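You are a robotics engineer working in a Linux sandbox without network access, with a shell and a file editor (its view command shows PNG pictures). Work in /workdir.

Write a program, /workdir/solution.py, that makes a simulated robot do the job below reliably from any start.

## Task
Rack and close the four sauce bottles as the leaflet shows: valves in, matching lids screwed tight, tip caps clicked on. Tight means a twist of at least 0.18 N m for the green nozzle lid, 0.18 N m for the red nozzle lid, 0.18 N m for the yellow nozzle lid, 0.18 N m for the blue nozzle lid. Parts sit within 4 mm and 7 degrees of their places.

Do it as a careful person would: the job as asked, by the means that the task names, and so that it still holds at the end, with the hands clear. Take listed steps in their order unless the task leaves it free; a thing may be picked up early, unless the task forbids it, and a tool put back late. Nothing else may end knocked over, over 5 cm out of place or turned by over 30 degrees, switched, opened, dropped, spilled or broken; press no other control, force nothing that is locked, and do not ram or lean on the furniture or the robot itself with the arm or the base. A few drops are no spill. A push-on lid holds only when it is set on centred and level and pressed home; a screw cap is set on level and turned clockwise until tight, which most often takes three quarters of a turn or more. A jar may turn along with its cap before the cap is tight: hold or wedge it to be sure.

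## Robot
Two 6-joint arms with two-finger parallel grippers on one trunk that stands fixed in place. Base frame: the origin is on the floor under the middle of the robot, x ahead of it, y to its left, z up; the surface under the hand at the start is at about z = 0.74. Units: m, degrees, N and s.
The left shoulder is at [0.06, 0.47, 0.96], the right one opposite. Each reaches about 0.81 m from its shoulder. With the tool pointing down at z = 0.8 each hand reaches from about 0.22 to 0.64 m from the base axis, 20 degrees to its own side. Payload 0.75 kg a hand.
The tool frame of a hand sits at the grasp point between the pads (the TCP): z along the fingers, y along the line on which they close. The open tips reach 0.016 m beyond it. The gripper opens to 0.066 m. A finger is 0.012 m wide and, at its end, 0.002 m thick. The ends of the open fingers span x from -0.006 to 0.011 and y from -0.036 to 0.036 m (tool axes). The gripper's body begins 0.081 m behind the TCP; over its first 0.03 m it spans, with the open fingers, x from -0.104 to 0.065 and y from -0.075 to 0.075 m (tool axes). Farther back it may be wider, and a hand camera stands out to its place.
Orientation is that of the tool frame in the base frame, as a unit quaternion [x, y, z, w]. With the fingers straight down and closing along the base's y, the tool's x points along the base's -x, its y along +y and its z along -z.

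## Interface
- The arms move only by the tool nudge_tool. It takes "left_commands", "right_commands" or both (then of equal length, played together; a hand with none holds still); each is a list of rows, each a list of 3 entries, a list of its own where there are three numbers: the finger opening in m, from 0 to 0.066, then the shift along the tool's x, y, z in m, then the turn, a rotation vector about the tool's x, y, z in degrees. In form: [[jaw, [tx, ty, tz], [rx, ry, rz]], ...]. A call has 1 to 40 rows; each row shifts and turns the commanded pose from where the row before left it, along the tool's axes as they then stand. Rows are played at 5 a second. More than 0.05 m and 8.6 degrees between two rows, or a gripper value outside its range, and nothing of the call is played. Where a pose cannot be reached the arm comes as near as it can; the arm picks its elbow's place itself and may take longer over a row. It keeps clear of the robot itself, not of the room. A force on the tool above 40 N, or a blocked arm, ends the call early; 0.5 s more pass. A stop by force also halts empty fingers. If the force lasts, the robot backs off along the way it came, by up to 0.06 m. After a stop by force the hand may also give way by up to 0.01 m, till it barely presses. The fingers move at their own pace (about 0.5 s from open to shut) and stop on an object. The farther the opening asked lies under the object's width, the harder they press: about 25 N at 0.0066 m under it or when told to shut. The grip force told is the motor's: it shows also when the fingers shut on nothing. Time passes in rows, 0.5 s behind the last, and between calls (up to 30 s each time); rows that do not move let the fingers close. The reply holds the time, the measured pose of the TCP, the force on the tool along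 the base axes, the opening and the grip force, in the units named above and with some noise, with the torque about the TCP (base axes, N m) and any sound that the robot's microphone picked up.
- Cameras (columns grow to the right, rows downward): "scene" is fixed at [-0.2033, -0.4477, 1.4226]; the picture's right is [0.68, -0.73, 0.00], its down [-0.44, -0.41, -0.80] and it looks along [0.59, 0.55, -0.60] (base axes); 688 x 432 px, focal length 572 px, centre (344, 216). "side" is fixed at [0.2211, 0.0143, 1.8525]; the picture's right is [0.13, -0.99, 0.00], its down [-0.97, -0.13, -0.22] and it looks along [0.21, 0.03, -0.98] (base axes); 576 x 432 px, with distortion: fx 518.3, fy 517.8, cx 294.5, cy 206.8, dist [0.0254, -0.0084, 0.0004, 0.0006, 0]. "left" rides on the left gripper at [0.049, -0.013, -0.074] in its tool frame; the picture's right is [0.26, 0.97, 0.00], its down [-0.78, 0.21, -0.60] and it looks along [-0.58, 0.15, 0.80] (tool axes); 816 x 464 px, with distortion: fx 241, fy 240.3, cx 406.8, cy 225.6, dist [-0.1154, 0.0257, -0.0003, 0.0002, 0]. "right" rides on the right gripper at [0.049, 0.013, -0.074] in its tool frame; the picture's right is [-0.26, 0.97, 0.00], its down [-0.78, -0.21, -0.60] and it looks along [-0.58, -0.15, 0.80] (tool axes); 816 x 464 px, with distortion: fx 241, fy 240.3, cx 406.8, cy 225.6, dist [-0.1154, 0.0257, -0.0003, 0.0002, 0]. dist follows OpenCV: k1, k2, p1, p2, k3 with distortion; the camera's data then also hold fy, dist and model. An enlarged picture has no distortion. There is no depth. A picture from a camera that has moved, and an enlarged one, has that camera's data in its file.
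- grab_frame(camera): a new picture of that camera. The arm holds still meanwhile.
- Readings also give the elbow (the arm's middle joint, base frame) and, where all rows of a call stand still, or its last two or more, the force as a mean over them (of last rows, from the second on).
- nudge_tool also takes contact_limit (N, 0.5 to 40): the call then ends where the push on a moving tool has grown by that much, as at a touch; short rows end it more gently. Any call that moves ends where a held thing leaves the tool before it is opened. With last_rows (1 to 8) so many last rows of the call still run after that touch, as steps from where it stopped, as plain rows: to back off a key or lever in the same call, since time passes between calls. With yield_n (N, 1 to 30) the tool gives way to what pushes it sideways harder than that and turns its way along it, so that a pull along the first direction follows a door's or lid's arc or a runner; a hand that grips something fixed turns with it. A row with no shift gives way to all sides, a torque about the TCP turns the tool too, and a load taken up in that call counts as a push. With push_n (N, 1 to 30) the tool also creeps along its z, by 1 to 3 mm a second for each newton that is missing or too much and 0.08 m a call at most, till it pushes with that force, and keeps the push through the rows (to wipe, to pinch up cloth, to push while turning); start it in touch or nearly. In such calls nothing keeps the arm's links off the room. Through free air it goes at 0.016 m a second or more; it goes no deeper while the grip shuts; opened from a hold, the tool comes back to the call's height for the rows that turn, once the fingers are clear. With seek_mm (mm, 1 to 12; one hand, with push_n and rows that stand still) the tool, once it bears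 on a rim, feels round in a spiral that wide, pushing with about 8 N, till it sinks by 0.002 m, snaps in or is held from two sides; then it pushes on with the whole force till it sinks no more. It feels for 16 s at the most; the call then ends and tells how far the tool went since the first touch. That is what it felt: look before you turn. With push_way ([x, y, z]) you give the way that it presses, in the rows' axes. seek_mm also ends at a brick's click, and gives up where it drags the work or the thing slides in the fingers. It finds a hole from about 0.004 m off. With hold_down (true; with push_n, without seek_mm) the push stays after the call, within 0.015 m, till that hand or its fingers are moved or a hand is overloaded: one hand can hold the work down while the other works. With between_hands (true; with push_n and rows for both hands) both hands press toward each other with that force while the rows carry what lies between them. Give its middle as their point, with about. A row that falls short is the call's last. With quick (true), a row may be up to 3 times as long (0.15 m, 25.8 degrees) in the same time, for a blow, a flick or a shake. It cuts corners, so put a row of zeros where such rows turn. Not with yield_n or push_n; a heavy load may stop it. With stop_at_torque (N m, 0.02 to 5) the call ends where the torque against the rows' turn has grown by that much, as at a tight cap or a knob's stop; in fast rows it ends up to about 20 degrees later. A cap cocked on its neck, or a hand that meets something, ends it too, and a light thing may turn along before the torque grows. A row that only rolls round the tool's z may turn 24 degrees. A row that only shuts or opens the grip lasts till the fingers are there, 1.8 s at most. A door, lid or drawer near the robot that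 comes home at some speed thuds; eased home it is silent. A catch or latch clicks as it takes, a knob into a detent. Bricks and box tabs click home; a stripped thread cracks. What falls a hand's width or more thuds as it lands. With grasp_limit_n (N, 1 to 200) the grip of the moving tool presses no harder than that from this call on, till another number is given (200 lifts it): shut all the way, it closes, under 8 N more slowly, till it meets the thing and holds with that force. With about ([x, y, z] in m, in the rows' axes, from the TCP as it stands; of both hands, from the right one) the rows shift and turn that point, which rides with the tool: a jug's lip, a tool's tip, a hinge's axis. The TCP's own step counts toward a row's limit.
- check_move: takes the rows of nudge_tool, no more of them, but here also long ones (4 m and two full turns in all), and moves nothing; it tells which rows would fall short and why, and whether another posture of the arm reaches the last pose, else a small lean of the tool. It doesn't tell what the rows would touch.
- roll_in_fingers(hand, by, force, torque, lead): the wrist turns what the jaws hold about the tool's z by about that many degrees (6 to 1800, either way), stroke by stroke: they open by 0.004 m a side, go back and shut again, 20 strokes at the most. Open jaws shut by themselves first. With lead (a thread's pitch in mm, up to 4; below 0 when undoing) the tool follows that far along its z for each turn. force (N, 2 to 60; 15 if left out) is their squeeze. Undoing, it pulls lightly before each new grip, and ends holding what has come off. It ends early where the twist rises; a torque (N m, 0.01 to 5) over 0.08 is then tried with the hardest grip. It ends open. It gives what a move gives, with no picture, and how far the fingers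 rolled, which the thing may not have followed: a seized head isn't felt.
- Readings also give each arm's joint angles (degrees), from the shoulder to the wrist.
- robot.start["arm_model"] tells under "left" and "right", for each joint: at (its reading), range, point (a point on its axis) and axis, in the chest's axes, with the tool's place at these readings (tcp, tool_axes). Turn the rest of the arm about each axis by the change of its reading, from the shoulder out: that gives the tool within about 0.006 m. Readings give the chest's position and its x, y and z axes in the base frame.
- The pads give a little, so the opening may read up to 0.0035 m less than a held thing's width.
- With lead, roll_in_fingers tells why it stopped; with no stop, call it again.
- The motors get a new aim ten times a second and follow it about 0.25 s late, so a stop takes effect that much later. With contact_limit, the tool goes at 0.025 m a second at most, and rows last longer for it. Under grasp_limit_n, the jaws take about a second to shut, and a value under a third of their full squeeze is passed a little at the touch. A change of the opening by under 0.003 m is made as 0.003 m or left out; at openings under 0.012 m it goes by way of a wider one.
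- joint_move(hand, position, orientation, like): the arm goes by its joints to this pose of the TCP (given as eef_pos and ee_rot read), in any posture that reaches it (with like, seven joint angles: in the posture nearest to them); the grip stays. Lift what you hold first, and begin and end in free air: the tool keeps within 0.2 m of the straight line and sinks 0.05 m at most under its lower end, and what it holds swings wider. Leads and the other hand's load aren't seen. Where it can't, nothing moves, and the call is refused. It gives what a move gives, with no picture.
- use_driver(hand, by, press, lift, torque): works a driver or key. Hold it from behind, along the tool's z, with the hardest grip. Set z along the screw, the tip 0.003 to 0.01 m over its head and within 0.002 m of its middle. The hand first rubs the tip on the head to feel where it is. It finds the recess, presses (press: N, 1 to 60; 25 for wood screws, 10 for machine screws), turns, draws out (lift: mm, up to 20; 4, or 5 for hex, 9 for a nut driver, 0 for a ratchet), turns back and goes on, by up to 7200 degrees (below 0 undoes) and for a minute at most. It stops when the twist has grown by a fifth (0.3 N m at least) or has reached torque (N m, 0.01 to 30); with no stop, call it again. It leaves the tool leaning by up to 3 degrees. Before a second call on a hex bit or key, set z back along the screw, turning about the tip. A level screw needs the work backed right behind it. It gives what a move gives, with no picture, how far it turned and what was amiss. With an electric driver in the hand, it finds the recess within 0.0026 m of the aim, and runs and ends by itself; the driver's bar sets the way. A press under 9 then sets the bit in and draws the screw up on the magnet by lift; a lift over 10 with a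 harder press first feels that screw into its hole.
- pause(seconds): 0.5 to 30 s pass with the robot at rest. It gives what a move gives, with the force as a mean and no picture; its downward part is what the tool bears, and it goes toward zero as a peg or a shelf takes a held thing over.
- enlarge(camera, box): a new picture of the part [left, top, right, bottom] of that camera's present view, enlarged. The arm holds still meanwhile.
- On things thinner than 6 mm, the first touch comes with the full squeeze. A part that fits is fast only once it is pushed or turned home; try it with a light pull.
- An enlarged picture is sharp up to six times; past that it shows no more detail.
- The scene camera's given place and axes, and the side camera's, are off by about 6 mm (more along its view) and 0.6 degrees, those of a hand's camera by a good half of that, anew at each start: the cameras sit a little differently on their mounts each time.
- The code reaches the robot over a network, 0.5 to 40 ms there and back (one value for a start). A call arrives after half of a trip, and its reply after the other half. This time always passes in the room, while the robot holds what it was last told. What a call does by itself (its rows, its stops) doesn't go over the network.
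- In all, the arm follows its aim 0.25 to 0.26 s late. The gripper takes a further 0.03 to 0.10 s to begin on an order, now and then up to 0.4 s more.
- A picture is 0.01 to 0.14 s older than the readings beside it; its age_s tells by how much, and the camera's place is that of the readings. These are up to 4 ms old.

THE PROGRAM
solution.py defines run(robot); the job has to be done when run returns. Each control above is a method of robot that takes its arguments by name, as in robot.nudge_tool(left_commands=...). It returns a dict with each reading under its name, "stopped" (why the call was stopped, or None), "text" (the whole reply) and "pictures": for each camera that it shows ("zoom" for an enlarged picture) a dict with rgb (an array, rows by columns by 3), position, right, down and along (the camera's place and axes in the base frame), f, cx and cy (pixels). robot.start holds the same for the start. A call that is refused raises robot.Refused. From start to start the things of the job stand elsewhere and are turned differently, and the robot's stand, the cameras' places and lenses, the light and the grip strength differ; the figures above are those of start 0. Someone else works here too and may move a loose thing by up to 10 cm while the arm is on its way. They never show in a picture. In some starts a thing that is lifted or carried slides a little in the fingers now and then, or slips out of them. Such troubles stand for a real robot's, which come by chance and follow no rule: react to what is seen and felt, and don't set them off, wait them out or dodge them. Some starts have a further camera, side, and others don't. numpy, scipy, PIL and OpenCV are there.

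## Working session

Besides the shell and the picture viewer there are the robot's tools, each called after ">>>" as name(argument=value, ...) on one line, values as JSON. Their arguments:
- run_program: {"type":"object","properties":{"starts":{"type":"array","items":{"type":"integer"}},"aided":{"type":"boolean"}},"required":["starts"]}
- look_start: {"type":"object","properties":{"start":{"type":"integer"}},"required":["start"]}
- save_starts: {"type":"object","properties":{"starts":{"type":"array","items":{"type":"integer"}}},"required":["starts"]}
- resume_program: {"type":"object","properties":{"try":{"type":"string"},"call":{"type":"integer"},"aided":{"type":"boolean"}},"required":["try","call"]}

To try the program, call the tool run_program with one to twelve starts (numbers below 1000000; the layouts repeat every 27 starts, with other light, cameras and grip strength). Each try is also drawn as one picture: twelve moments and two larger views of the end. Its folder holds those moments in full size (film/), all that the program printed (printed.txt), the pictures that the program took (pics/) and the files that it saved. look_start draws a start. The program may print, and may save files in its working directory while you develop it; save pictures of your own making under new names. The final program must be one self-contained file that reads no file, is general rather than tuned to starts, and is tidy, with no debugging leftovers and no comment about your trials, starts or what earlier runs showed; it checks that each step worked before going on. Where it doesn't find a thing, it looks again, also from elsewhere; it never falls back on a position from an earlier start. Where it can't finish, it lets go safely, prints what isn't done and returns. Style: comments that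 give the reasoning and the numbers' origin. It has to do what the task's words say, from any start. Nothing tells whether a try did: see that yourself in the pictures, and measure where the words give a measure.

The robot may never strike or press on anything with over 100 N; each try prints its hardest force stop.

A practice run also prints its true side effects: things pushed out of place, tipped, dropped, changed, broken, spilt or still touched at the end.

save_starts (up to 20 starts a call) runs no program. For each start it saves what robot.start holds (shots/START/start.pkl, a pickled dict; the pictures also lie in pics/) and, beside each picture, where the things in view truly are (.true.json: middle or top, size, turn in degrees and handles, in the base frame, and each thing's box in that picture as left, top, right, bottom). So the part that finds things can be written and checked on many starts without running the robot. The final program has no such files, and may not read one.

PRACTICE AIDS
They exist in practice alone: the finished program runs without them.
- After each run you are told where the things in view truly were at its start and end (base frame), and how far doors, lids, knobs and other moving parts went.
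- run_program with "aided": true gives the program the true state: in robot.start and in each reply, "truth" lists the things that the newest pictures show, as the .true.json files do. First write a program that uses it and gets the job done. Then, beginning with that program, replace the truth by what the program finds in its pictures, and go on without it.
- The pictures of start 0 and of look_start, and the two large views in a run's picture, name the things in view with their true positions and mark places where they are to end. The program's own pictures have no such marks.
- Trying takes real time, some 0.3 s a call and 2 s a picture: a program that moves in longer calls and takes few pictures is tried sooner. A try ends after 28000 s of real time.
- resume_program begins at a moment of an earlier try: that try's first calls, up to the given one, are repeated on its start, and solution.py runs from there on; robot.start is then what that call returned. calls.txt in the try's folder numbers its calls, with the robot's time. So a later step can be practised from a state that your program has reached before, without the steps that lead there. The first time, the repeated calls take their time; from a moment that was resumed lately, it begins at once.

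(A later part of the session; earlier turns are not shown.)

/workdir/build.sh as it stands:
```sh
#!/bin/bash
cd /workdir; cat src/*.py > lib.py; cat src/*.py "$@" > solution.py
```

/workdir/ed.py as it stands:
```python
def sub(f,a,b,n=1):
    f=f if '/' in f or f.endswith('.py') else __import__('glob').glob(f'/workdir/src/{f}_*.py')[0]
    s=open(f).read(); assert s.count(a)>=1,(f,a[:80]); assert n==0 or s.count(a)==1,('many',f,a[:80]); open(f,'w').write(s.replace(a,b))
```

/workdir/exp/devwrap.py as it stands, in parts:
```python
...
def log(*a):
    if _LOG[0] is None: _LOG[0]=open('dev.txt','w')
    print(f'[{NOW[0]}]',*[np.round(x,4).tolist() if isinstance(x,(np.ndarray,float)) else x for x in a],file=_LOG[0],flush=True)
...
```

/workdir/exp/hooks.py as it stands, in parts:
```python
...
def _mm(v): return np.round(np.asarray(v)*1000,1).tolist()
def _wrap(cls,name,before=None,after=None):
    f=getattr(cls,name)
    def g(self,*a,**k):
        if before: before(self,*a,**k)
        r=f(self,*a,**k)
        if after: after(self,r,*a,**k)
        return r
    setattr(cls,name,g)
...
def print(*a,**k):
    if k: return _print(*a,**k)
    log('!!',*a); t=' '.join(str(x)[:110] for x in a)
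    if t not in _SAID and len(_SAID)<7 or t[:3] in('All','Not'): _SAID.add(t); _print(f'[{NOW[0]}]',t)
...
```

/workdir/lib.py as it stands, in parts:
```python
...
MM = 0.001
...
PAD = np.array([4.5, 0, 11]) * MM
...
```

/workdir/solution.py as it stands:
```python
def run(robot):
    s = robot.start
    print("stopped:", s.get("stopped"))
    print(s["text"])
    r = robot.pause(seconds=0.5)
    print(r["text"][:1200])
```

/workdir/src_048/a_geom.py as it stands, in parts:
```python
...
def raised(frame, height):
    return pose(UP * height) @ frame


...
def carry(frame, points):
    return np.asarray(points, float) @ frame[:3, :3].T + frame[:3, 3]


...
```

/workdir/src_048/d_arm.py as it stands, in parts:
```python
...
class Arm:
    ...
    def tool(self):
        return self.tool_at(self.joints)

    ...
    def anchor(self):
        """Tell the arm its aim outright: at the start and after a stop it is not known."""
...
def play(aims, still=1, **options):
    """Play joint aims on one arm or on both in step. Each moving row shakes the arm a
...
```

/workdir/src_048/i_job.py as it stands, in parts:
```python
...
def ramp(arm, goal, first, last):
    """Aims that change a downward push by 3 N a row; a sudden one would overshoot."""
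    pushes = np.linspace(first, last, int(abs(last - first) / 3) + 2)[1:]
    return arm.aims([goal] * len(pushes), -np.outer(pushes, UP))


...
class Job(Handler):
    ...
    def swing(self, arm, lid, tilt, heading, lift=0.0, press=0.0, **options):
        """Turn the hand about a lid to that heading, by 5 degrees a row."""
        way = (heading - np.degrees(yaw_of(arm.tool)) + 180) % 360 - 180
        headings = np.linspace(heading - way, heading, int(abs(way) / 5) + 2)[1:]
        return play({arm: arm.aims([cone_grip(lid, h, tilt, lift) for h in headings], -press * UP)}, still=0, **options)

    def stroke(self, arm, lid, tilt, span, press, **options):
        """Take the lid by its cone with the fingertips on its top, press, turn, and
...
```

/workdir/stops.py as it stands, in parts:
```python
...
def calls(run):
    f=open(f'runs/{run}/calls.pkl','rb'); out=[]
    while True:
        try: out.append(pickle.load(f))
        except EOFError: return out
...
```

```bash
cd /workdir && cp solution_048.py solution.py; cat exp/devwrap.py; cat exp/hooks.py; cat stops.py | head -40; ls runs/047_start9 | head -30
```

```text
# ======================= DEV ONLY =======================
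import pickle as _pk, time as _tm, os as _os, traceback as _tb, sys as _sys, types as _ty, io as _io
class Logged:
    def __init__(s, robot, n0=0):
        s._r=robot; s.start=robot.start; s.Refused=robot.Refused; s.n=n0; s.t0=_tm.time(); s.truth=robot.start.get('truth')
        s.f=open('calls.pkl','wb'); s._dump('start',{},robot.start)
    def _dump(s,name,k,r):
        q=r if isinstance(r,str) else {**{a:b for a,b in r.items() if a!='pictures'},'pictures':{c:{a:b for a,b in v.items() if a!='rgb'} for c,v in r.get('pictures',{}).items()}}
        _pk.dump((s.n,name,k,q,_tm.time()-s.t0),s.f); s.f.flush()
    def __getattr__(s,name):
        if name.startswith('_'): raise AttributeError(name)
        def call(**k):
            s.n+=1
            try: r=getattr(s._r,name)(**k)
            except s._r.Refused as e: s._dump(name,k,str(e)); raise
            s._dump(name,k,r); NOW[0]=s.n
            if r.get('truth'): s.truth=r['truth']
            return r
        return call
_LOG=[None]; NOW=[0]
def log(*a):
    if _LOG[0] is None: _LOG[0]=open('dev.txt','w')
    print(f'[{NOW[0]}]',*[np.round(x,4).tolist() if isinstance(x,(np.ndarray,float)) else x for x in a],file=_LOG[0],flush=True)
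_NAMED={}
def _named():
    G=globals(); N={k:v for k,v in G.items() if (k!="Job" or isinstance(v,type)) and isinstance(v,type) and v.__module__==__name__ or type(v).__name__ in('Round','Slab','Block','Wires')}
    N.update({('BODIES',k):v for k,v in BODIES.items()}); N.update({('FINGERS',k):v[1] for k,v in enumerate(FINGERS)}); return N
def _mk(c): return c.__new__(c)
class _P(_pk.Pickler):
    def __init__(s,f,robot): super().__init__(f); s.ids={id(v):k for k,v in _named().items()}; s.ids[id(robot)]='robot'; s.ids[id(_mk)]='_mk'
    def persistent_id(s,o): return s.ids.get(id(o))
    def reducer_override(s,o):
        if isinstance(o,View):
            d={k:v for k,v in o.__dict__.items() if k not in('smooth','hsv','rgb','cache')}; d['rgb']=o.rgb.astype(np.uint8); return _mk,(View,),d
        return NotImplemented
class _U(_pk.Unpickler):
    def __init__(s,f,robot): super().__init__(f); s.N=_named(); s.N['robot']=robot; s.N['_mk']=_mk
    def persistent_load(s,k): return s.N[k]
def _setstate(s,d): s.__dict__.update(d); s.rgb=s.rgb.astype(np.float32); s.smooth=cv2.GaussianBlur(s.rgb,(0,0),0.8)
def save_job(job,tag):
    with open(f'job_{tag}_{job.robot.n}.pkl','wb') as f: _P(f,job.robot).dump(job)
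    log('checkpoint',tag)
def load_job(path,robot=None):
    View.__setstate__=_setstate
    try: return _U(open(path,'rb'),robot).load()
    finally: del View.__setstate__
def shot(view,thing,fit,blockers):
    img=cv2.convertScaleAbs(view.rgb[:,:,::-1],alpha=1.25); P,T=visible_edges(view,fit.frame,thing.bodies,blockers,7)
    if len(P):
        for u,v in view.project(carry(fit.frame,P)): cv2.circle(img,(int(u*16),int(v*16)),16,(255,0,255) if thing.colour=='yellow' or thing.kind=='valve' else (0,255,255),-1,cv2.LINE_AA,4)
    cv2.putText(img,f'{NOW[0]} {thing.name} {fit.share:.2f}',(8,26),0,0.9,(255,255,0),2)
    _os.makedirs('fit',exist_ok=True); cv2.imwrite(f'fit/{NOW[0]:04d}_{thing.kind}.jpg',img)
def resume(robot):
    """the job of the newest checkpoint whose arms stand as they do now"""
    import glob
    for f in sorted(glob.glob('/workdir/runs/*/job_*.pkl'),reverse=True):
        try: key=_pk.load(open(f.replace('.pkl','.key'),'rb'))
        except Exception: continue
        if abs(key[0]-robot.start['clock'])<0.25 and np.abs(np.array(key[1])-np.r_[robot.start['left_eef_pos'],robot.start['right_eef_pos']]).max()<0.002:
            R=Logged(robot,int(f.split('_')[-1][:-4])); NOW[0]=R.n; job=load_job(f,R); log('resumed',f)
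            for a in job.arms: a.read(robot.start)
            return job
    return None
def checkpoint(job,tag):
    r=job.robot.pause(seconds=0.5)
    for a in job.arms: a.read(r)
    save_job(job,tag); _pk.dump((r['clock'],np.r_[r['left_eef_pos'],r['right_eef_pos']]),open(f'job_{tag}_{job.robot.n}.key','wb'))
def state(arm,tag=''):
    log(tag,arm.hand,'tool',(arm.tool[:3,3]*1000).round(1),'F',arm.force,'M',arm.moment,'w',round(arm.width*1000,1),'sq',arm.squeeze,'lead',np.degrees(arm.aim-arm.joints).round(2))
def begin(robot):
    job=resume(robot) if robot.start['clock']>1 else None
    global JOB; JOB=job
    if job: return job
    JOB=job=Job(Logged(robot))
    for arm in job.arms: arm.anchor()
    play({arm:arm.aims(spaced([arm.tool,pose(UP*max(0,1.05-arm.tool[2,3]))@arm.tool,job.home(arm)],0.04,7.5)) for arm in job.arms})
    job.find_rack()
    for arm in job.arms: job.look_around(arm)
    job.survey(); job.views=[]; job.sightings=[]; checkpoint(job,'survey')
    return job


# ---- dev hooks: logging and checkpoints from outside
def _mm(v): return np.round(np.asarray(v)*1000,1).tolist()
def _wrap(cls,name,before=None,after=None):
    f=getattr(cls,name)
    def g(self,*a,**k):
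        if before: before(self,*a,**k)
        r=f(self,*a,**k)
        if after: after(self,r,*a,**k)
        return r
    setattr(cls,name,g)
_print=print
def print(*a,**k):
    if k: return _print(*a,**k)
    log('!!',*a); t=' '.join(str(x)[:110] for x in a)
    if t not in _SAID and len(_SAID)<7 or t[:3] in('All','Not'): _SAID.add(t); _print(f'[{NOW[0]}]',t)
_SAID=set()
_fit_thing=fit_thing; _LAST=[None]; SHOTS=True
def fit_thing(view,thing,blockers,*a,**k):
    r=_fit_thing(view,thing,blockers,*a,**k); _LAST[0]=(view,blockers,r); return r
def _look_after(self,fit,arm,thing,reach,spread,points=None,view=None,frame=None):
    log('  look',arm.hand[0],thing.name,'held' if arm.held is thing else '',round(fit.share,2),fit.count,(untwist(inv(thing.frame if frame is None else frame)@fit.frame)*np.repeat([1000,57.3],3)).round(1))
    if SHOTS: shot(_LAST[0][0],thing,fit,_LAST[0][1])
_wrap(Bench,'look',None,_look_after)
def _gone_before(self,view,part): _LAST[0]=None
def _gone_after(self,r,view,part):
    if _LAST[0] is not None or r: log('  gone?',part.name,r,_LAST[0] and (round(_LAST[0][2].share,2),_LAST[0][2].count))
_wrap(Bench,'gone',_gone_before,_gone_after)
_wrap(Bench,'detect',None,lambda s,r,chart,kind: r and log('detect',[(p.name,_mm(p.place[:2])) for p in r]))
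_wrap(Bench,'candidates',None,lambda s,r,chart,votes,like,count: log('  cand',like.name,[(round(a,2),round(b,2)) for a,b,c in r]))
_wrap(Job,'seek',lambda s,kind: s.lost() and log('SEEK',kind,[(p.name,s.sought[p]) for p in s.lost()]))
_wrap(Job,'fetch',lambda s,p,m: log('FETCH',p.name,_mm(p.place),'angle',p.angle,m.arm.hand,'tilt',round(tilt_of(m.take)),round(tilt_of(m.put)),'h',round(np.degrees(yaw_of(m.take))),round(np.degrees(yaw_of(m.put))),'room',_mm(m.room),'to',_mm(carry(m.put,PAD))))
_wrap(Job,'grasp',None,lambda s,r,p,m: log('  grasped w',_mm(m.arm.width),'sq',m.arm.squeeze,'pad-part',_mm(carry(m.arm.tool,PAD)-p.place)))
_wrap(Job,'lower',lambda s,arm,g,**k: log('  lower from',_mm(foot(arm)-g[:3,3])),lambda s,r,arm,g,**k: log('  lowered',_mm(foot(arm)-g[:3,3]),arm.force))
_wrap(Job,'insert',None,lambda s,r,arm,*a: log('  inserted',_mm(foot(arm)-r),'lean',round(lean(arm.tool@arm.in_hand),1)))
_wrap(Job,'locate',None,lambda s,r,arm,p,*a: log('  stands',p.name,_mm(p.place)))
_wrap(Job,'click',None,lambda s,r,arm: log('  click',r,arm.force))
_wrap(Job,'strokes',None,lambda s,r,lid: log('STROKES',lid.name,r[0].hand,*r[1:]))
_wrap(Job,'swing',None,lambda s,r,arm,lid,tilt,h,lift=0,press=0,**k: press and log('  stroke',press,'gauge' if k else 'full',r,'M',arm.moment[2],'F',round(np.linalg.norm(arm.force)),'z',_mm(lid.place[2])))
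def _read_after(s,r,reply): s.squeeze=reply[s.hand+'_gripper_force']; s.force=np.array(reply[s.hand+'_contact_force']); s.moment=np.array(reply[s.hand+'_moment'])
_wrap(Arm,'read',None,_read_after); Arm.strain=0.0
_wrap(Job,'examine',lambda s,p,place,rests,*a: log('EXAMINE',p.name,_mm(place),rests),lambda s,r,p,place,rests,*a: log('  examined',r,p.angle,_mm(p.place),round(np.degrees(yaw_of(p.frame)))))
_wrap(Job,'stand_up',lambda s,p: log('STAND UP',p.name,p.angle))
_wrap(Job,'relocate',lambda s,p,m: log('RELOCATE',p.name))
_match=match
def match(view,guess,blockers,reach,*a):
    r=_match(view,guess,blockers,reach,*a)
    if reach<0.005:
        log('   match',guess.angle,round(np.degrees(yaw_of(guess.frame))),_mm(guess.place),round(r,2),_LAST[0][2].count)
        if r>_BEST.get(NOW[0],-1): _BEST[NOW[0]]=r; shot(view,guess,_LAST[0][2],blockers)
    return r
_BEST={}
_wrap(Job,'hang_plate',None,lambda s,r,*a: log('hang',r))
_wrap(Job,'plate_grips',None,lambda s,r,but=(): but or log('  plate room',_mm(r[0])))
_wrap(Job,'recover',lambda s: log('RECOVER'))
def _assemble_before(s,kind,colour,patient):
    if CHECKPOINTS and s.robot.n-s.__dict__.get('ck',-99)>20: s.ck=s.robot.n; s.sightings=[]; checkpoint(s,kind+colour)
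    log('=====',kind,colour,'cpu',round(_tm.process_time()),'real',round(_tm.time()-s.robot.t0))
CHECKPOINTS=True
_wrap(Job,'assemble',_assemble_before)
_settle=Arm.settle
def _settle2(self,goal,point=(0,0,0),*a,**k):
    n=NOW[0]; _settle(self,goal,point,*a,**k); log('  settle',NOW[0]-n,_mm(carry(self.tool,point)-carry(goal,point)))
Arm.settle=_settle2
_survey=Bench.survey
Bench.survey=lambda s: None if s.leaflet else _survey(s)
_run=run
def run(robot):
    global JOB
    job=resume(robot) if robot.start['clock']>1 else None
    if job is None: R=Logged(robot); job=Job(R); job.robot=R
    JOB=job; Job.__new__=lambda c,*a: job if a else object.__new__(c); Job.__init__=lambda *a: None
    try: _run(job.robot)
    except Exception: _print(_tb.format_exc()[-900:]); log(_tb.format_exc())
    log('END cpu',round(_tm.process_time()),'real',round(_tm.time()-job.robot.t0))
from dev import *
import sys,pickle,lib,types
def calls(run):
    f=open(f'runs/{run}/calls.pkl','rb'); out=[]
    while True:
        try: out.append(pickle.load(f))
        except EOFError: return out
if __name__=='__main__':
  for run in sys.argv[1:]:
    C=calls(run); st=C[0][3]
    ch={h:Chain(st['arm_model'][h],np.array(st['chest position'])) for h in HANDS}
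    last=st
    for n,name,k,r,t in C[1:]:
        if isinstance(r,str): print(run,n,name,'REFUSED',r[:150]); continue
        if r.get('stopped'):
            h='left' if 'left hand' in r['stopped'] else 'right'
            T=pose(r[h+'_eef_pos'],Rotation.from_quat(r[h+'_ee_rot']).as_matrix())
            w=T[:3,3]-HAND*T[:3,2]
            print(run,n,h,r['stopped'][11:60],'rows',len(k.get(h+'_commands',[])),'from',np.round(last[h+'_eef_pos'],3),'at',T[:3,3].round(3),'ext',np.linalg.norm(w-ch[h].shoulder).round(3),'J',np.round(r[h+'_joint angles']).astype(int),'F',r[h+'_contact_force'])
        if 'left_eef_pos' in r: last=r
calls.pkl
calls.txt
dev.txt
film
film.png
fit
job_bottleblue_148.key
job_bottleblue_148.pkl
job_bottlered_86.key
job_bottlered_86.pkl
job_bottleyellow_107.key
job_bottleyellow_107.pkl
job_capblue_857.key
job_capblue_857.pkl
job_capgreen_833.key
job_capgreen_833.pkl
job_capred_778.key
job_capred_778.pkl
job_capyellow_805.key
job_capyellow_805.pkl
job_lidblue_636.key
job_lidblue_636.pkl
job_lidgreen_520.key
job_lidgreen_520.pkl
job_lidyellow_405.key
job_lidyellow_405.pkl
job_platered_40.key
job_platered_40.pkl
job_valveblue_261.key
job_valveblue_261.pkl
```

```bash
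cd /workdir && export OMP_NUM_THREADS=1 && python - <<'EOF'
import glob,numpy as np
from stops import calls
for run in sorted(glob.glob('runs/04[567]_*')):
    C=calls(run[5:]); F=[]
    for n,name,k,r,t in C[1:]:
        if isinstance(r,str) or name!='nudge_tool': continue
        for h in ('left','right'):
            if h+'_commands' in k: F.append((np.linalg.norm(r[h+'_contact_force']),n,r[h+'_contact_force'][2]))
    F=np.array(F); top=F[np.argsort(-F[:,0])[:4]]
    print(run,(F[:,0]>35).sum(),(F[:,0]>37).sum(),(F[:,0]>38).sum(),[(round(a,1),int(b),c) for a,b,c in top.tolist()])
EOF
cat > solution.py <<'EOF'
import numpy as np
from scipy.spatial.transform import Rotation
def run(robot):
    def show(t, r):
        print(t, r["clock"], r["stopped"], r["left_eef_pos"], r["left_contact_force"], r["left_width"])
        return r
    r = show("pause", robot.pause(seconds=0.5))
    R = Rotation.from_quat(r["left_ee_rot"]).as_matrix()
    down = (R.T @ [0, 0, -0.004]).tolist()
    for _ in range(4):
        r = show("press", robot.nudge_tool(left_commands=[[0.0, down, [0, 0, 0]]] * 2))
        if np.linalg.norm(r["left_contact_force"]) > 27: break
    try:
        r = show("anchor", robot.joint_move(hand="left", position=r["left_eef_pos"], orientation=r["left_ee_rot"], like=r["left_joint angles"]))
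    except robot.Refused as e:
        print("refused", e)
    show("open", robot.nudge_tool(left_commands=[[0.04, [0, 0, 0], [0, 0, 0]]] * 2))
    show("up 20", robot.nudge_tool(left_commands=[[0.04, (-5 * np.array(down)).tolist(), [0, 0, 0]]]))
EOF
```

```text
runs/045_start38 2 0 0 [(36.4, 678, 30.7), (35.2, 814, 31.4), (34.7, 400, 30.0), (34.3, 797, 29.4)]
runs/045_start42 3 0 0 [(37.0, 633, 30.5), (36.8, 403, 30.2), (35.5, 534, 32.3), (34.0, 395, 30.6)]
runs/045_start44 6 1 0 [(37.4, 493, 32.7), (36.5, 780, 32.8), (35.8, 628, 32.0), (35.6, 637, 31.4)]
runs/045_start50 4 0 0 [(36.6, 533, 31.1), (36.4, 493, 30.0), (36.2, 372, 31.8), (35.5, 525, 32.8)]
runs/045_start53 2 0 0 [(35.4, 430, 32.1), (35.1, 835, 29.8), (34.6, 724, 29.9), (34.3, 561, 32.0)]
runs/045_start74 7 1 1 [(38.1, 1151, 29.2), (36.6, 1159, 28.7), (36.3, 784, 32.1), (35.9, 1127, 28.4)]
runs/046_start34 4 0 0 [(36.5, 706, 32.2), (36.2, 837, 31.0), (36.2, 562, 30.5), (35.8, 428, 31.9)]
runs/046_start36 1 0 0 [(36.1, 801, 34.1), (34.2, 413, 29.0), (34.1, 802, 29.5), (34.1, 422, 28.9)]
runs/046_start40 4 0 0 [(36.5, 415, 33.3), (35.8, 546, 30.1), (35.6, 775, 30.7), (35.0, 416, 29.5)]
runs/046_start46 5 1 0 [(37.8, 476, 32.9), (36.1, 609, 31.0), (36.1, 493, 29.6), (35.9, 477, 29.6)]
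runs/046_start48 2 1 0 [(37.2, 829, 31.5), (36.2, 828, 32.7), (34.4, 821, 29.3), (34.4, 510, 29.8)]
runs/046_start65 5 0 0 [(35.9, 693, 30.3), (35.6, 546, 30.7), (35.1, 692, 32.3), (35.1, 701, 29.6)]
runs/047_start29 3 0 0 [(36.0, 767, 30.5), (36.0, 512, 31.7), (35.5, 387, 32.5), (34.0, 395, 30.7)]
runs/047_start45 2 0 0 [(36.3, 484, 32.1), (35.5, 477, 32.1), (34.8, 724, 29.4), (34.5, 349, 29.4)]
runs/047_start51 5 2 1 [(39.1, 540, 31.7), (37.0, 790, 29.6), (36.0, 532, 31.0), (35.4, 774, 29.3)]
runs/047_start59 2 0 0 [(36.4, 544, 30.8), (35.4, 436, 32.6), (34.8, 536, 29.4), (34.7, 874, 30.5)]
runs/047_start64 6 1 0 [(37.5, 933, 30.9), (36.6, 653, 31.0), (35.7, 538, 29.8), (35.3, 553, 29.7)]
runs/047_start9 4 1 0 [(37.7, 392, 30.6), (36.0, 384, 31.0), (36.0, 757, 32.0), (35.1, 507, 29.9)]
```

>>> resume_program(try="048_start1038", call=557)

```text
start 1038: the program ran to its end; ended at 987 s after 8 calls; force stops 0; side effects: none; picture: runs/052_start1038/film.png
truly, at the start (base frame, m): black bottle plate middle [0.447, 0.043, 0.745], turned -91.0 degrees; mint sauce bottle middle [0.644, 0.518, 0.807], turned 47.0 degrees; drip valve middle [0.484, 0.351, 0.751], turned -71.0 degrees; red wine jus bottle middle [0.56, 0.355, 0.807], turned -88.0 degrees; drip valve middle [0.405, 0.32, 0.751], turned 15.0 degrees; mustard bottle middle [0.342, 0.212, 0.807], turned 4.0 degrees; drip valve middle [0.365, -0.203, 0.751], turned 152.0 degrees; aioli bottle middle [0.447, 0.46, 0.807], turned -167.0 degrees; drip valve middle [0.331, -0.297, 0.751], turned 109.0 degrees; green nozzle lid middle [0.561, -0.249, 0.767], turned -112.0 degrees; green tip cap middle [0.365, -0.05, 0.75], turned 115.0 degrees; red nozzle lid middle [0.468,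 -0.242, 0.767], turned -158.0 degrees; red tip cap middle [0.322, 0.396, 0.75], turned 16.0 degrees; yellow nozzle lid middle [0.718, -0.209, 0.767], turned -40.0 degrees; yellow tip cap middle [0.366, 0.093, 0.75], turned 173.0 degrees; blue nozzle lid middle [0.606, -0.166, 0.767], turned 19.0 degrees
truly, at the end (base frame, m): black bottle plate middle [0.562, 0.084, 0.797], turned -90.0 degrees; mint sauce bottle middle [0.563, 0.192, 0.817], turned 18.0 degrees; red wine jus bottle middle [0.563, 0.12, 0.817], turned 17.0 degrees; mustard bottle middle [0.562, 0.049, 0.817], turned -66.0 degrees; drip valve middle [0.563, 0.192, 0.886], turned 102.0 degrees; aioli bottle middle [0.563, -0.023, 0.817], turned 52.0 degrees; drip valve middle [0.564, -0.023, 0.886], turned 18.0 degrees; green nozzle lid middle [0.561, -0.249, 0.767], turned -112.0 degrees; green tip cap middle [0.365, -0.05, 0.75], turned 115.0 degrees; red nozzle lid middle [0.563, 0.12, 0.897], turned -92.0 degrees; yellow nozzle lid middle [0.562, 0.049, 0.897], turned 51.0 degrees; yellow tip cap middle [0.366, 0.093, 0.75], turned 173.0 degrees; blue nozzle lid middle [0.606, -0.166, 0.767], turned 19.0 degrees; blue tip cap middle [0.377, 0.127, 0.75], turned 85.0 degrees; sauce rail middle [0.553, 0.085, 0.775], turned -90.0 degrees; leaflet middle [0.821, 0.124, 0.873], turned -79.0 degrees
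pause 979.6 None [0.5583, 0.0495, 0.9076] [2.7, -3.1, 1.6] 0.0243
press 980.5 None [0.5606, 0.0489, 0.9079] [3.2, -3.1, 5.7] 0.0243
press 981.5 None [0.5633, 0.0481, 0.9085] [4.9, -4.8, 10.5] 0.0243
press 982.4 None [0.5659, 0.0483, 0.9087] [3.4, -2.9, 15.2] 0.0243
press 983.4 None [0.5671, 0.0477, 0.9088] [0.8, -2.2, 18.4] 0.0243
anchor 984.1 None [0.5672, 0.0476, 0.9089] [-2.7, 1.5, 8.5] 0.0243
open 986.1 None [0.5673, 0.0476, 0.9092] [1.9, -1.9, 0.9] 0.0403
up 20 986.9 None [0.5641, 0.0494, 0.9079] [3.1, -3.1, -1.7] 0.0403
```

```bash
cd /workdir && python - <<'EOF'
from ed import sub
sub('i','''def plate_end(arm, frame):''','''def ease(arm, push):
    """Take a downward push off. Where the force reaches 40 N between two calls, the robot gives way without
    telling, and a ramp back would lift the hand. So within the readings' noise of that, the aim is told anew."""
    if arm.strain > 38:
        arm.anchor()
    else:
        play({arm: ramp(arm, arm.tool, push, 1)}, still=0)


def plate_end(arm, frame):''')
sub('i','''        goal, push = raised(arm.tool, -1 * MM), 0
''','''        goal, push, arm.strain = raised(arm.tool, -1 * MM), 0, 0.0
''')
sub('i','''        play({arm: ramp(arm, arm.tool, push, 0)})
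''','''        ease(arm, push)
''')
sub('i','''        self.swing(arm, lid, tilt, span[0], 5 * MM)
''','''        arm.strain = 0.0
        self.swing(arm, lid, tilt, span[0], 5 * MM)
''')
sub('i','''            play({arm: ramp(arm, arm.tool, press, 1)}, still=0)
''','''            ease(arm, press)
''')
sub('i','''            arm.strain = 0.0
            self.stroke(arm, lid, tilt, short, press)
''','''            self.stroke(arm, lid, tilt, short, press)
''')
EOF
diff -r src src_048; ls runs/047_start51/*.pkl; grep -n "STROKES\|stroke" runs/047_start51/dev.txt | sed -n 1,60p | cut -c1-120
cat > exp/force_ease.py <<'EOF'

_ease=ease
def ease(arm,push):
    before=arm.tool[:3,3].copy(); F=arm.force.copy(); keep=arm.strain
    if push>15: arm.strain=39
    _ease(arm,push); arm.strain=keep
    log('  EASE',push,'F before',F,'after',arm.force,'moved',_mm(arm.tool[:3,3]-before))
_wrap(Job,'follow',lambda s,arm,lid: log('  pad over lid',_mm(carry(arm.tool,PAD)-lid.place)))
EOF
./build.sh exp/devwrap.py exp/hooks.py exp/force_ease.py; tail -3 solution.py
```

```text
diff -r src/i_job.py src_048/i_job.py
215,223d214
< def ease(arm, push):
<     """Take a downward push off. Where the force reaches 40 N between two calls, the robot gives way without
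<     telling, and a ramp back would lift the hand. So within the readings' noise of that, the aim is told anew."""
<     if arm.strain > 38:
<         arm.anchor()
<     else:
<         play({arm: ramp(arm, arm.tool, push, 1)}, still=0)
< 
< 
497c488
<         goal, push, arm.strain = raised(arm.tool, -1 * MM), 0, 0.0
---
>         goal, push = raised(arm.tool, -1 * MM), 0
502c493
<         ease(arm, push)
---
>         play({arm: ramp(arm, arm.tool, push, 0)})
523d513
<         arm.strain = 0.0
535c525
<             ease(arm, press)
---
>             play({arm: ramp(arm, arm.tool, press, 1)}, still=0)
558a549
>             arm.strain = 0.0
runs/047_start51/calls.pkl
runs/047_start51/job_bottleblue_153.pkl
runs/047_start51/job_bottlegreen_132.pkl
runs/047_start51/job_bottlered_80.pkl
runs/047_start51/job_bottleyellow_107.pkl
runs/047_start51/job_capblue_878.pkl
runs/047_start51/job_capgreen_855.pkl
runs/047_start51/job_capred_803.pkl
runs/047_start51/job_capyellow_830.pkl
runs/047_start51/job_lidblue_680.pkl
runs/047_start51/job_lidgreen_553.pkl
runs/047_start51/job_lidred_274.pkl
runs/047_start51/job_lidyellow_413.pkl
runs/047_start51/job_platered_40.pkl
runs/047_start51/job_valvegreen_234.pkl
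runs/047_start51/job_valvered_187.pkl
runs/047_start51/job_valveyellow_212.pkl
236:[294] STROKES red lid left 25 [20, -100] [-20, -60]
241:[304]   stroke 12.0 full False M 0.19 F 18 z 875.6
244:[312]   stroke 12.0 full False M 0.18 F 17 z 874.3
247:[320]   stroke 12.0 full False M 0.19 F 17 z 872.9
250:[328]   stroke 12.0 full False M 0.14 F 18 z 871.4
253:[336]   stroke 12.0 full False M 0.32 F 21 z 870.3
256:[344]   stroke 26.0 gauge False M 0.31 F 31 z 869.9
259:[352]   stroke 26.0 gauge False M 0.26 F 31 z 869.9
262:[360]   stroke 26.0 gauge False M 0.33 F 31 z 869.8
265:[369]   stroke 26.0 gauge True M 0.05 F 7 z 870.0
268:[376]   stroke 26.0 full False M 0.27 F 32 z 869.6
271:[384]   stroke 28.0 full False M 0.25 F 33 z 869.8
274:[392]   stroke 29.1532 full False M 0.32 F 34 z 869.7
277:[400]   stroke 29.1532 full False M 0.27 F 35 z 869.9
280:[408]   stroke 29.1136 full False M 0.24 F 33 z 869.8
302:[433] STROKES yellow lid right 40 [100, -5] [65, 25]
307:[442]   stroke 12.0 full False M 0.15 F 16 z 877.1
310:[452]   stroke 12.0 full False M 0.19 F 20 z 875.9
313:[462]   stroke 12.0 full False M 0.15 F 17 z 874.7
316:[472]   stroke 12.0 full False M 0.12 F 20 z 873.5
319:[482]   stroke 12.0 full False M 0.13 F 19 z 872.2
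322:[492]   stroke 12.0 full False M 0.37 F 24 z 871.3
325:[500]   stroke 26.0 gauge False M 0.34 F 33 z 871.3
328:[509]   stroke 26.0 gauge True M 0.05 F 4 z 871.3
331:[516]   stroke 26.0 full False M 0.34 F 32 z 871.1
334:[524]   stroke 28.0 full False M 0.29 F 34 z 871.0
337:[532]   stroke 28.7893 full False M 0.31 F 36 z 871.0
340:[540]   stroke 27.8047 full False M 0.2 F 39 z 871.2
343:[548]   stroke 26.0 full False M 0.33 F 35 z 871.0
379:[586] STROKES green lid left 15 [25, -95] [-15, -55]
384:[595]   stroke 12.0 full False M 0.12 F 13 z 876.1
387:[603]   stroke 12.0 full False M 0.15 F 14 z 874.9
390:[611]   stroke 12.0 full False M 0.1 F 14 z 873.6
393:[619]   stroke 12.0 full False M 0.09 F 14 z 872.4
396:[627]   stroke 12.0 full False M 0.28 F 15 z 870.8
399:[636]   stroke 26.0 gauge True M 0.05 F 6 z 870.0
402:[643]   stroke 26.0 full False M 0.27 F 29 z 870.1
405:[651]   stroke 28.0 full False M 0.26 F 31 z 870.3
408:[659]   stroke 30.0 full False M 0.3 F 32 z 870.0
411:[667]   stroke 31.0 full False M 0.27 F 33 z 869.8
414:[675]   stroke 31.0 full False M 0.3 F 33 z 870.0
436:[701] STROKES blue lid right 25 [100, -20] [60, 20]
441:[710]   stroke 12.0 full False M 0.13 F 17 z 876.8
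444:[718]   stroke 12.0 full False M 0.15 F 17 z 875.4
447:[726]   stroke 12.0 full False M 0.14 F 19 z 874.4
450:[734]   stroke 12.0 full False M 0.1 F 18 z 872.8
453:[742]   stroke 12.0 full False M 0.29 F 21 z 871.4
456:[750]   stroke 26.0 gauge False M 0.26 F 33 z 871.1
459:[759]   stroke 26.0 gauge True M -0.06 F 8 z 870.8
462:[766]   stroke 26.0 full False M 0.23 F 33 z 870.8
465:[774]   stroke 27.7373 full False M 0.22 F 35 z 870.7
468:[782]   stroke 27.3679 full False M 0.31 F 34 z 870.6
471:[790]   stroke 27.3679 full False M 0.31 F 37 z 870.9
474:[798]   stroke 26.0 full False M 0.26 F 31 z 871.1
    _ease(arm,push); arm.strain=keep
    log('  EASE',push,'F before',F,'after',arm.force,'moved',_mm(arm.tool[:3,3]-before))
_wrap(Job,'follow',lambda s,arm,lid: log('  pad over lid',_mm(carry(arm.tool,PAD)-lid.place)))
```

>>> resume_program(try="047_start51", call=413)

```text
start 51: the program ran to its end; ended at 1493 s after 497 calls; force stops 0; side effects: none; picture: runs/053_start51/film.png
truly, at the start (base frame, m): black bottle plate middle [0.387, 0.036, 0.745], turned -92.0 degrees; mint sauce bottle middle [0.552, 0.365, 0.807], turned 26.0 degrees; drip valve middle [0.244, 0.147, 0.751], turned 51.0 degrees; red wine jus bottle middle [0.253, 0.047, 0.807], turned -87.0 degrees; drip valve middle [0.304, 0.296, 0.751], turned -82.0 degrees; mustard bottle middle [0.453, 0.327, 0.807], turned 152.0 degrees; drip valve middle [0.727, -0.261, 0.751], turned 146.0 degrees; aioli bottle middle [0.721, 0.307, 0.807], turned -172.0 degrees; drip valve middle [0.266, -0.236, 0.751], turned 162.0 degrees; green nozzle lid middle [0.454, -0.233, 0.767], turned 166.0 degrees; green tip cap middle [0.313, 0.092, 0.75], turned -136.0 degrees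; red nozzle lid middle [0.454, -0.307, 0.767], turned 80.0 degrees; red tip cap middle [0.272, 0.232, 0.75], turned -54.0 degrees; yellow nozzle lid middle [0.356, -0.252, 0.767], turned 121.0 degrees; yellow tip cap middle [0.29, -0.082, 0.75], turned 75.0 degrees; blue nozzle lid middle [0.542, -0.221, 0.767], turned -71.0 degrees
truly, at the end (base frame, m): black bottle plate middle [0.513, 0.035, 0.797], turned -90.0 degrees; mint sauce bottle middle [0.513, 0.143, 0.817], turned 148.0 degrees; drip valve middle [0.513, 0.072, 0.886], turned -59.0 degrees; red wine jus bottle middle [0.513, 0.072, 0.817], turned -5.0 degrees; drip valve middle [0.513, 0.144, 0.886], turned 108.0 degrees; mustard bottle middle [0.513, -0.001, 0.817], turned -38.0 degrees; drip valve middle [0.512, -0.001, 0.886], turned -21.0 degrees; aioli bottle middle [0.515, -0.072, 0.817], turned -99.0 degrees; drip valve middle [0.515, -0.071, 0.886], turned -27.0 degrees; green nozzle lid middle [0.513, 0.143, 0.897], turned -141.0 degrees; green tip cap middle [0.513, 0.143, 0.924], turned 153.0 degrees; red nozzle lid middle [0.513, 0.072, 0.897], turned -66.0 degrees; red tip cap middle [0.513, 0.072, 0.924], turned 15.0 degrees; yellow nozzle lid middle [0.513, -0.001, 0.897], turned -29.0 degrees; yellow tip cap middle [0.513, -0.001, 0.924], turned 154.0 degrees; blue nozzle lid middle [0.515, -0.072, 0.897], turned -75.0 degrees
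[910] All four bottles are racked and closed.
```

```bash
cd /workdir && cp solution_048.py solution.py; R=$(ls -d runs/053_*); grep "STROKES\|EASE\|pad over\|!!\|click\|resumed" $R/dev.txt | cut -c1-150 | head -130
```

```text
[413] resumed /workdir/runs/047_start51/job_lidyellow_413.pkl
[434] STROKES yellow lid right 40 [100, -5] [65, 25]
[435]   pad over lid [0.4, 1.0, 66.5]
[438]   pad over lid [0.0, 0.2, 31.8]
[444]   EASE 12.0 F before [-5.3, -10.0, 14.0] after [11.6, 16.2, 3.4] moved [0.1, 0.1, 0.3]
[447]   pad over lid [0.5, 0.4, 31.3]
[453]   EASE 12.0 F before [-5.9, -9.3, 13.2] after [1.0, 2.4, 1.4] moved [0.2, 0.3, 0.5]
[456]   pad over lid [1.3, -0.4, 30.6]
[463]   EASE 12.0 F before [1.1, 0.0, 16.5] after [11.0, 15.6, 4.5] moved [0.2, 0.6, 0.5]
[466]   pad over lid [1.0, 0.2, 30.5]
[473]   EASE 12.0 F before [-7.0, -9.0, 15.7] after [4.8, 8.0, 4.1] moved [-0.2, 0.1, 0.6]
[476]   pad over lid [1.3, -0.5, 31.1]
[483]   EASE 12.0 F before [3.4, 5.2, 18.6] after [6.0, 11.7, 3.1] moved [-0.0, 0.1, 0.4]
[486]   pad over lid [2.6, -1.0, 32.0]
[493]   EASE 12.0 F before [-10.3, -14.0, 15.3] after [6.8, 11.4, 2.6] moved [0.5, -0.1, 0.5]
[495]   pad over lid [2.0, -1.6, 30.7]
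[501]   EASE 26.0 F before [-11.7, -15.2, 27.8] after [2.0, 3.1, 1.5] moved [-0.1, 0.5, 0.8]
[503]   pad over lid [1.0, -1.7, 29.6]
[511]   pad over lid [0.5, -0.6, 29.4]
[517]   EASE 26.0 F before [-11.9, -14.3, 28.4] after [1.5, 1.2, -0.7] moved [-0.1, 0.6, 0.8]
[519]   pad over lid [0.9, -1.8, 29.7]
[525]   EASE 27.0492 F before [-11.4, -13.4, 29.7] after [-3.5, -2.7, -0.4] moved [-0.7, 0.7, 1.1]
[527]   pad over lid [1.0, -2.3, 29.6]
[533]   EASE 27.0492 F before [-10.9, -14.6, 28.7] after [3.4, 4.4, 0.7] moved [0.2, 0.4, 0.7]
[535]   pad over lid [1.0, -1.4, 29.8]
[541]   EASE 27.0492 F before [-7.2, -10.0, 27.4] after [1.1, 2.0, -0.7] moved [0.0, 0.6, 0.3]
[543]   pad over lid [0.6, -1.6, 29.3]
[549]   EASE 27.0492 F before [-10.4, -13.5, 28.5] after [3.8, 4.8, -0.1] moved [0.2, 0.7, 0.8]
[551]   pad over lid [-3.5, -2.1, 45.3]
[593] STROKES green lid left 15 [25, -95] [-15, -55]
[594]   pad over lid [-0.6, -0.3, 63.9]
[597]   pad over lid [-0.8, -1.0, 31.3]
[603]   EASE 12.0 F before [-8.6, 3.8, 12.8] after [7.5, -3.9, 0.8] moved [-0.4, 0.2, 0.1]
[605]   pad over lid [-1.2, -1.5, 31.2]
[611]   EASE 12.0 F before [-5.2, 2.2, 11.2] after [7.5, -3.8, 0.8] moved [-0.0, -0.2, 0.0]
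[613]   pad over lid [-1.9, -2.5, 31.8]
[619]   EASE 12.0 F before [-6.7, 3.4, 13.0] after [4.1, -2.8, -0.1] moved [-0.5, 0.1, 0.1]
[621]   pad over lid [-1.9, -1.6, 31.5]
[627]   EASE 12.0 F before [-4.7, 2.1, 11.6] after [7.6, -4.1, 1.5] moved [-0.6, 0.2, 0.1]
[629]   pad over lid [-2.9, -2.5, 32.2]
[635]   EASE 12.0 F before [-6.9, 2.8, 11.8] after [14.1, -7.0, 2.6] moved [-1.0, 0.1, 0.2]
[637]   pad over lid [-3.5, -2.8, 32.2]
[645]   pad over lid [0.4, -1.3, 30.5]
[651]   EASE 26.0 F before [-10.8, 5.2, 25.9] after [11.1, -6.8, 3.4] moved [0.2, -0.7, -0.1]
[653]   pad over lid [-0.0, -1.3, 31.0]
[659]   EASE 28.0 F before [-11.4, 4.4, 28.3] after [-4.0, 2.2, -2.2] moved [-0.3, -0.2, 0.1]
[661]   pad over lid [0.0, -0.8, 30.7]
[667]   EASE 30.0 F before [-13.6, 6.5, 29.6] after [-6.9, 4.5, -3.1] moved [-0.9, 0.2, 0.3]
[669]   pad over lid [0.8, -1.1, 30.1]
[675]   EASE 31.0 F before [-13.3, 5.8, 29.8] after [-0.2, -0.4, -0.6] moved [-0.2, -0.2, 0.1]
[677]   pad over lid [0.1, -0.9, 30.5]
[683]   EASE 31.0 F before [-13.2, 4.6, 30.0] after [-5.7, 3.3, -4.4] moved [-0.4, -0.0, 0.2]
[685]   pad over lid [-0.3, 0.1, 45.9]
[713] STROKES blue lid right 25 [100, -20] [60, 20]
[714]   pad over lid [0.6, -0.0, 65.6]
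[717]   pad over lid [0.7, -0.5, 30.5]
[723]   EASE 12.0 F before [-7.6, -9.2, 13.9] after [-8.9, -7.8, -2.8] moved [-0.4, -0.0, 0.4]
[725]   pad over lid [0.6, 0.4, 30.2]
[731]   EASE 12.0 F before [1.5, 1.3, 14.2] after [6.6, 6.2, 2.2] moved [0.2, 0.1, 0.4]
[733]   pad over lid [0.4, -0.8, 30.2]
[739]   EASE 12.0 F before [-3.2, -6.2, 13.6] after [-0.6, -0.5, -0.7] moved [-0.4, -0.1, 0.3]
[741]   pad over lid [0.2, 0.9, 31.3]
[747]   EASE 12.0 F before [-5.6, -8.4, 13.4] after [6.2, 7.5, 2.1] moved [0.1, 0.1, 0.1]
[749]   pad over lid [-0.1, -0.8, 30.5]
[755]   EASE 12.0 F before [-10.6, -10.6, 13.9] after [2.5, 2.2, 0.8] moved [-0.6, 0.1, 0.4]
[757]   pad over lid [-0.6, -1.3, 30.6]
[765]   pad over lid [-0.0, -1.9, 30.1]
[771]   EASE 26.0 F before [-11.0, -10.9, 27.7] after [-1.8, -2.1, -0.8] moved [-0.5, 0.3, 0.4]
[773]   pad over lid [-0.2, -1.5, 29.4]
[779]   EASE 28.0 F before [-14.7, -12.9, 30.4] after [-6.3, -5.8, -3.2] moved [-0.8, -0.1, 0.7]
[781]   pad over lid [0.6, -2.5, 29.5]
[787]   EASE 26.8522 F before [-12.3, -12.6, 28.0] after [-7.2, -6.3, -3.4] moved [-0.7, 0.0, 0.8]
[789]   pad over lid [0.2, -2.1, 29.9]
[795]   EASE 26.8522 F before [-7.9, -8.8, 30.2] after [-7.1, -5.8, -2.8] moved [-0.8, -0.3, 0.6]
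[797]   pad over lid [0.4, -1.5, 30.3]
[803]   EASE 26.8522 F before [-11.4, -11.4, 29.2] after [-8.5, -6.7, -2.9] moved [-0.9, -0.2, 0.9]
[805]   pad over lid [-4.3, -2.7, 45.3]
[830]   EASE 17 F before [6.8, -5.6, 17.8] after [-6.5, 4.2, -3.7] moved [-0.8, 0.1, 0.5]
[830]   click True [-6.5, 4.2, -3.7]
[855]   EASE 17 F before [-5.8, 4.9, 14.1] after [-1.9, 2.7, -2.8] moved [0.0, -0.1, 0.0]
[855]   click True [-1.9, 2.7, -2.8]
[883]   EASE 17 F before [3.9, -3.6, 17.1] after [-4.0, 2.1, -2.5] moved [-0.2, 0.1, 0.1]
[883]   click True [-4.0, 2.1, -2.5]
[906]   EASE 17 F before [-2.3, -1.5, 14.3] after [-6.8, -5.6, -4.1] moved [-1.2, -0.4, 0.2]
[906]   click True [-6.8, -5.6, -4.1]
[910] !! All four bottles are racked and closed.
```

```bash
cd /workdir
cat exp/knee.py; ls exp; for r in runs/04[67]_*; do echo $r $(grep -o "sq [0-9.]*" $r/dev.txt | sort | uniq -c | sort -rn | head -1) $(ls $r | grep "capred.*pkl") $(grep STROKES $r/dev.txt | awk '{print $3,$5,$6}' | tr '\n' ';'); done; ls -d runs/03[7-9]* runs/04[0-4]*
```

```text
def _knee(job,arm,tag):
    y0=yaw_of(arm.tool); out=[]
    for T in (0.1,0.12,0.14,0.16,0.18,0.2,0.22,0.24,0.26,0.28,0.3,0.34,0.4,0.45):
        step=0.07 if T<0.25 else 0.12
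        hit=False
        try: r=job.robot.nudge_tool(**{arm.hand+'_commands':[[0.0,[0,0,0],[0,0,step]]]*40},stop_at_torque=T); hit=bool(r['stopped'])
        except job.robot.Refused as e: log(e); break
        arm.read(r); a=np.degrees(y0-yaw_of(arm.tool))
        out.append((T,hit,round(float((a+180)%360-180),2),float(arm.moment[2])))
        if not hit: arm.anchor()
    log('KNEE',tag,out); arm.anchor()
def _measure(job,colour):
    lid,bottle,valve=job.part('lid',colour),job.part('bottle',colour),job.seated('valve',colour)
    takes=job.grips(lid,lid.place,0.075); found=[]
    for spot in itertools.islice(job.spots(bottle,np.array([0.36,0,TABLE])),25):
        puts=job.grips(lid,spot+UP*TIGHT_AT,0.03,[bottle,valve,lid]); move=best_move(takes,puts)
        for turner in (0,1):
            oth=job.arms[1-turner]
            H=np.array([grip_pose(spot+UP*0.075,h,t) for h in HEADINGS for t in (70,80)]); room=job.room(oth,H,0.055,0.06,[bottle,valve,lid])
            way=unit((spot-oth.chain.shoulder)*[1,1,0]); j=(room+0.004*(H[:,:3,2]@way)).argmax()
            found.append((min(move.room*2,puts[turner].room[6],room[j])-0.0001*len(found),spot,move,turner,H[j]))
    score,spot,move,turner,H=max(found,key=lambda e:e[0]); arm=move.arm
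    log('MEASURE',colour,arm.hand,tilt_of(move.take),spot,score,turner)
    if score<0.001: return
    job.grasp(lid,move); job.lose(lid,valve); bottle.on=None; bottle.frame=level(*lid.place[:2],bottle.place[2],yaw_of(arm.tool))
    arm.held,arm.in_hand,arm.load,arm.source=bottle,inv(arm.tool)@bottle.frame,2.2,bottle.frame
    arm.move(raised(arm.tool,0.072),step=0.012)
    goal=level(*spot,yaw_of(move.put)); job.travel(arm,holding(arm,raised(goal,0.02))); job.lower(arm,goal); job.unload(arm); job.withdraw(arm,0.04)
    lid.frame=raised(bottle.frame,TIGHT_AT); lid.on=bottle; job.things.append(lid); job.follow(arm,lid); job.park(arm)
    arm,oth=job.arms[turner],job.arms[1-turner]
    hold=pose((lid.place-spot)*[1,1,0])@H; oth.jaw=OPEN
    job.travel(oth,hold@pose((0,0,-0.05))); job.locate(oth,bottle,4*MM); hold[:2,3]+=(bottle.place-carry(hold,PAD))[:2]
    oth.move(hold,step=0.015); oth.settle(hold,PAD); oth.grip(0.0,still=2); log('holder w',oth.width)
    arm.jaw=OPEN; G=lambda h: grip_pose(lid.place+UP*0.0115,h,0)
    gaps=job.gaps(arm)(np.array([raised(G(h),0.06) for h in HEADINGS])); h=HEADINGS[(gaps+0.001*np.cos(np.radians(HEADINGS))).argmax()]; log('gap',gaps.max(),h)
    arm.move(raised(G(h),0.11)); arm.move(raised(G(h),0.05)); job.locate(arm,lid,6*MM); arm.move(G(h),step=0.015); arm.settle(G(h),PAD); arm.grip(0.0,still=2); log('undo w',arm.width)
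    _knee(job,arm,colour)
    arm.jaw=oth.jaw=OPEN; play({arm:arm.aims([arm.tool]),oth:[]},still=2); arm.move(raised(arm.tool,0.07)); arm.move(job.home(arm)); oth.move(oth.tool@pose((0,0,-0.06))); job.park(oth)
def _work(job):
    for colour in KNEES:
        try: _measure(job,colour)
        except Trouble as e: print(e); job.recover()
Job.work=_work
KNEES=('yellow','red','green')
base.py
devwrap.py
droptest.py
e1.py
e10.py
e11.py
e12.py
e13.py
e14.py
e15.py
e16.py
e17.py
e18.py
e19.py
e2.py
e20.py
e21.py
e3.py
e4.py
e5.py
e6.py
e7.py
e8.py
force_ease.py
gauge.py
gauge2.py
hooks.py
knee.py
more.py
undo.py
x_ops.py
runs/046_start34 6 sq 31.1 job_capred_858.pkl red left 25;yellow right 40;green left 10;blue right 25;
runs/046_start36 5 sq 32.9 job_capred_815.pkl red left 25;yellow right 20;green left 10;blue right 5;
runs/046_start40 6 sq 29.0 job_capred_788.pkl red left 15;yellow right 30;green left 5;blue right 15;
runs/046_start46 4 sq 32.8 job_capred_858.pkl red right 35;yellow right 20;green left 35;blue right 5;
runs/046_start48 5 sq 33.4 job_capred_834.pkl red left 5;yellow left 15;green left 20;blue right 25;
runs/046_start65 5 sq 28.8 job_capred_836.pkl red left 40;yellow right 45;green left 25;blue right 40;
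runs/047_start29 8 sq 32.7 job_capred_788.pkl red left 20;yellow right 40;green left 10;blue right 25;
runs/047_start45 3 sq 32.2 job_capred_753.pkl red left 25;yellow right 40;green left 10;blue right 25;
runs/047_start51 4 sq 27.1 job_capred_803.pkl red left 25;yellow right 40;green left 15;blue right 25;
runs/047_start59 4 sq 22.6 job_capred_880.pkl red left 5;yellow left 20;green left 5;blue right 20;
runs/047_start64 5 sq 24.9 job_capred_946.pkl red right 35;yellow right 20;green left 45;blue right 10;
runs/047_start9 7 sq 23.9 job_capred_778.pkl red left 25;yellow right 20;green left 10;blue right 20;
runs/037_start37
runs/038_start37
runs/039_start37
runs/040_start37
runs/041_start52
runs/041_start57
runs/041_start58
runs/041_start66
runs/041_start68
runs/041_start70
runs/042_start52
runs/043_start52
runs/044_start54
runs/044_start55
runs/044_start60
runs/044_start62
runs/044_start67
runs/044_start73
```

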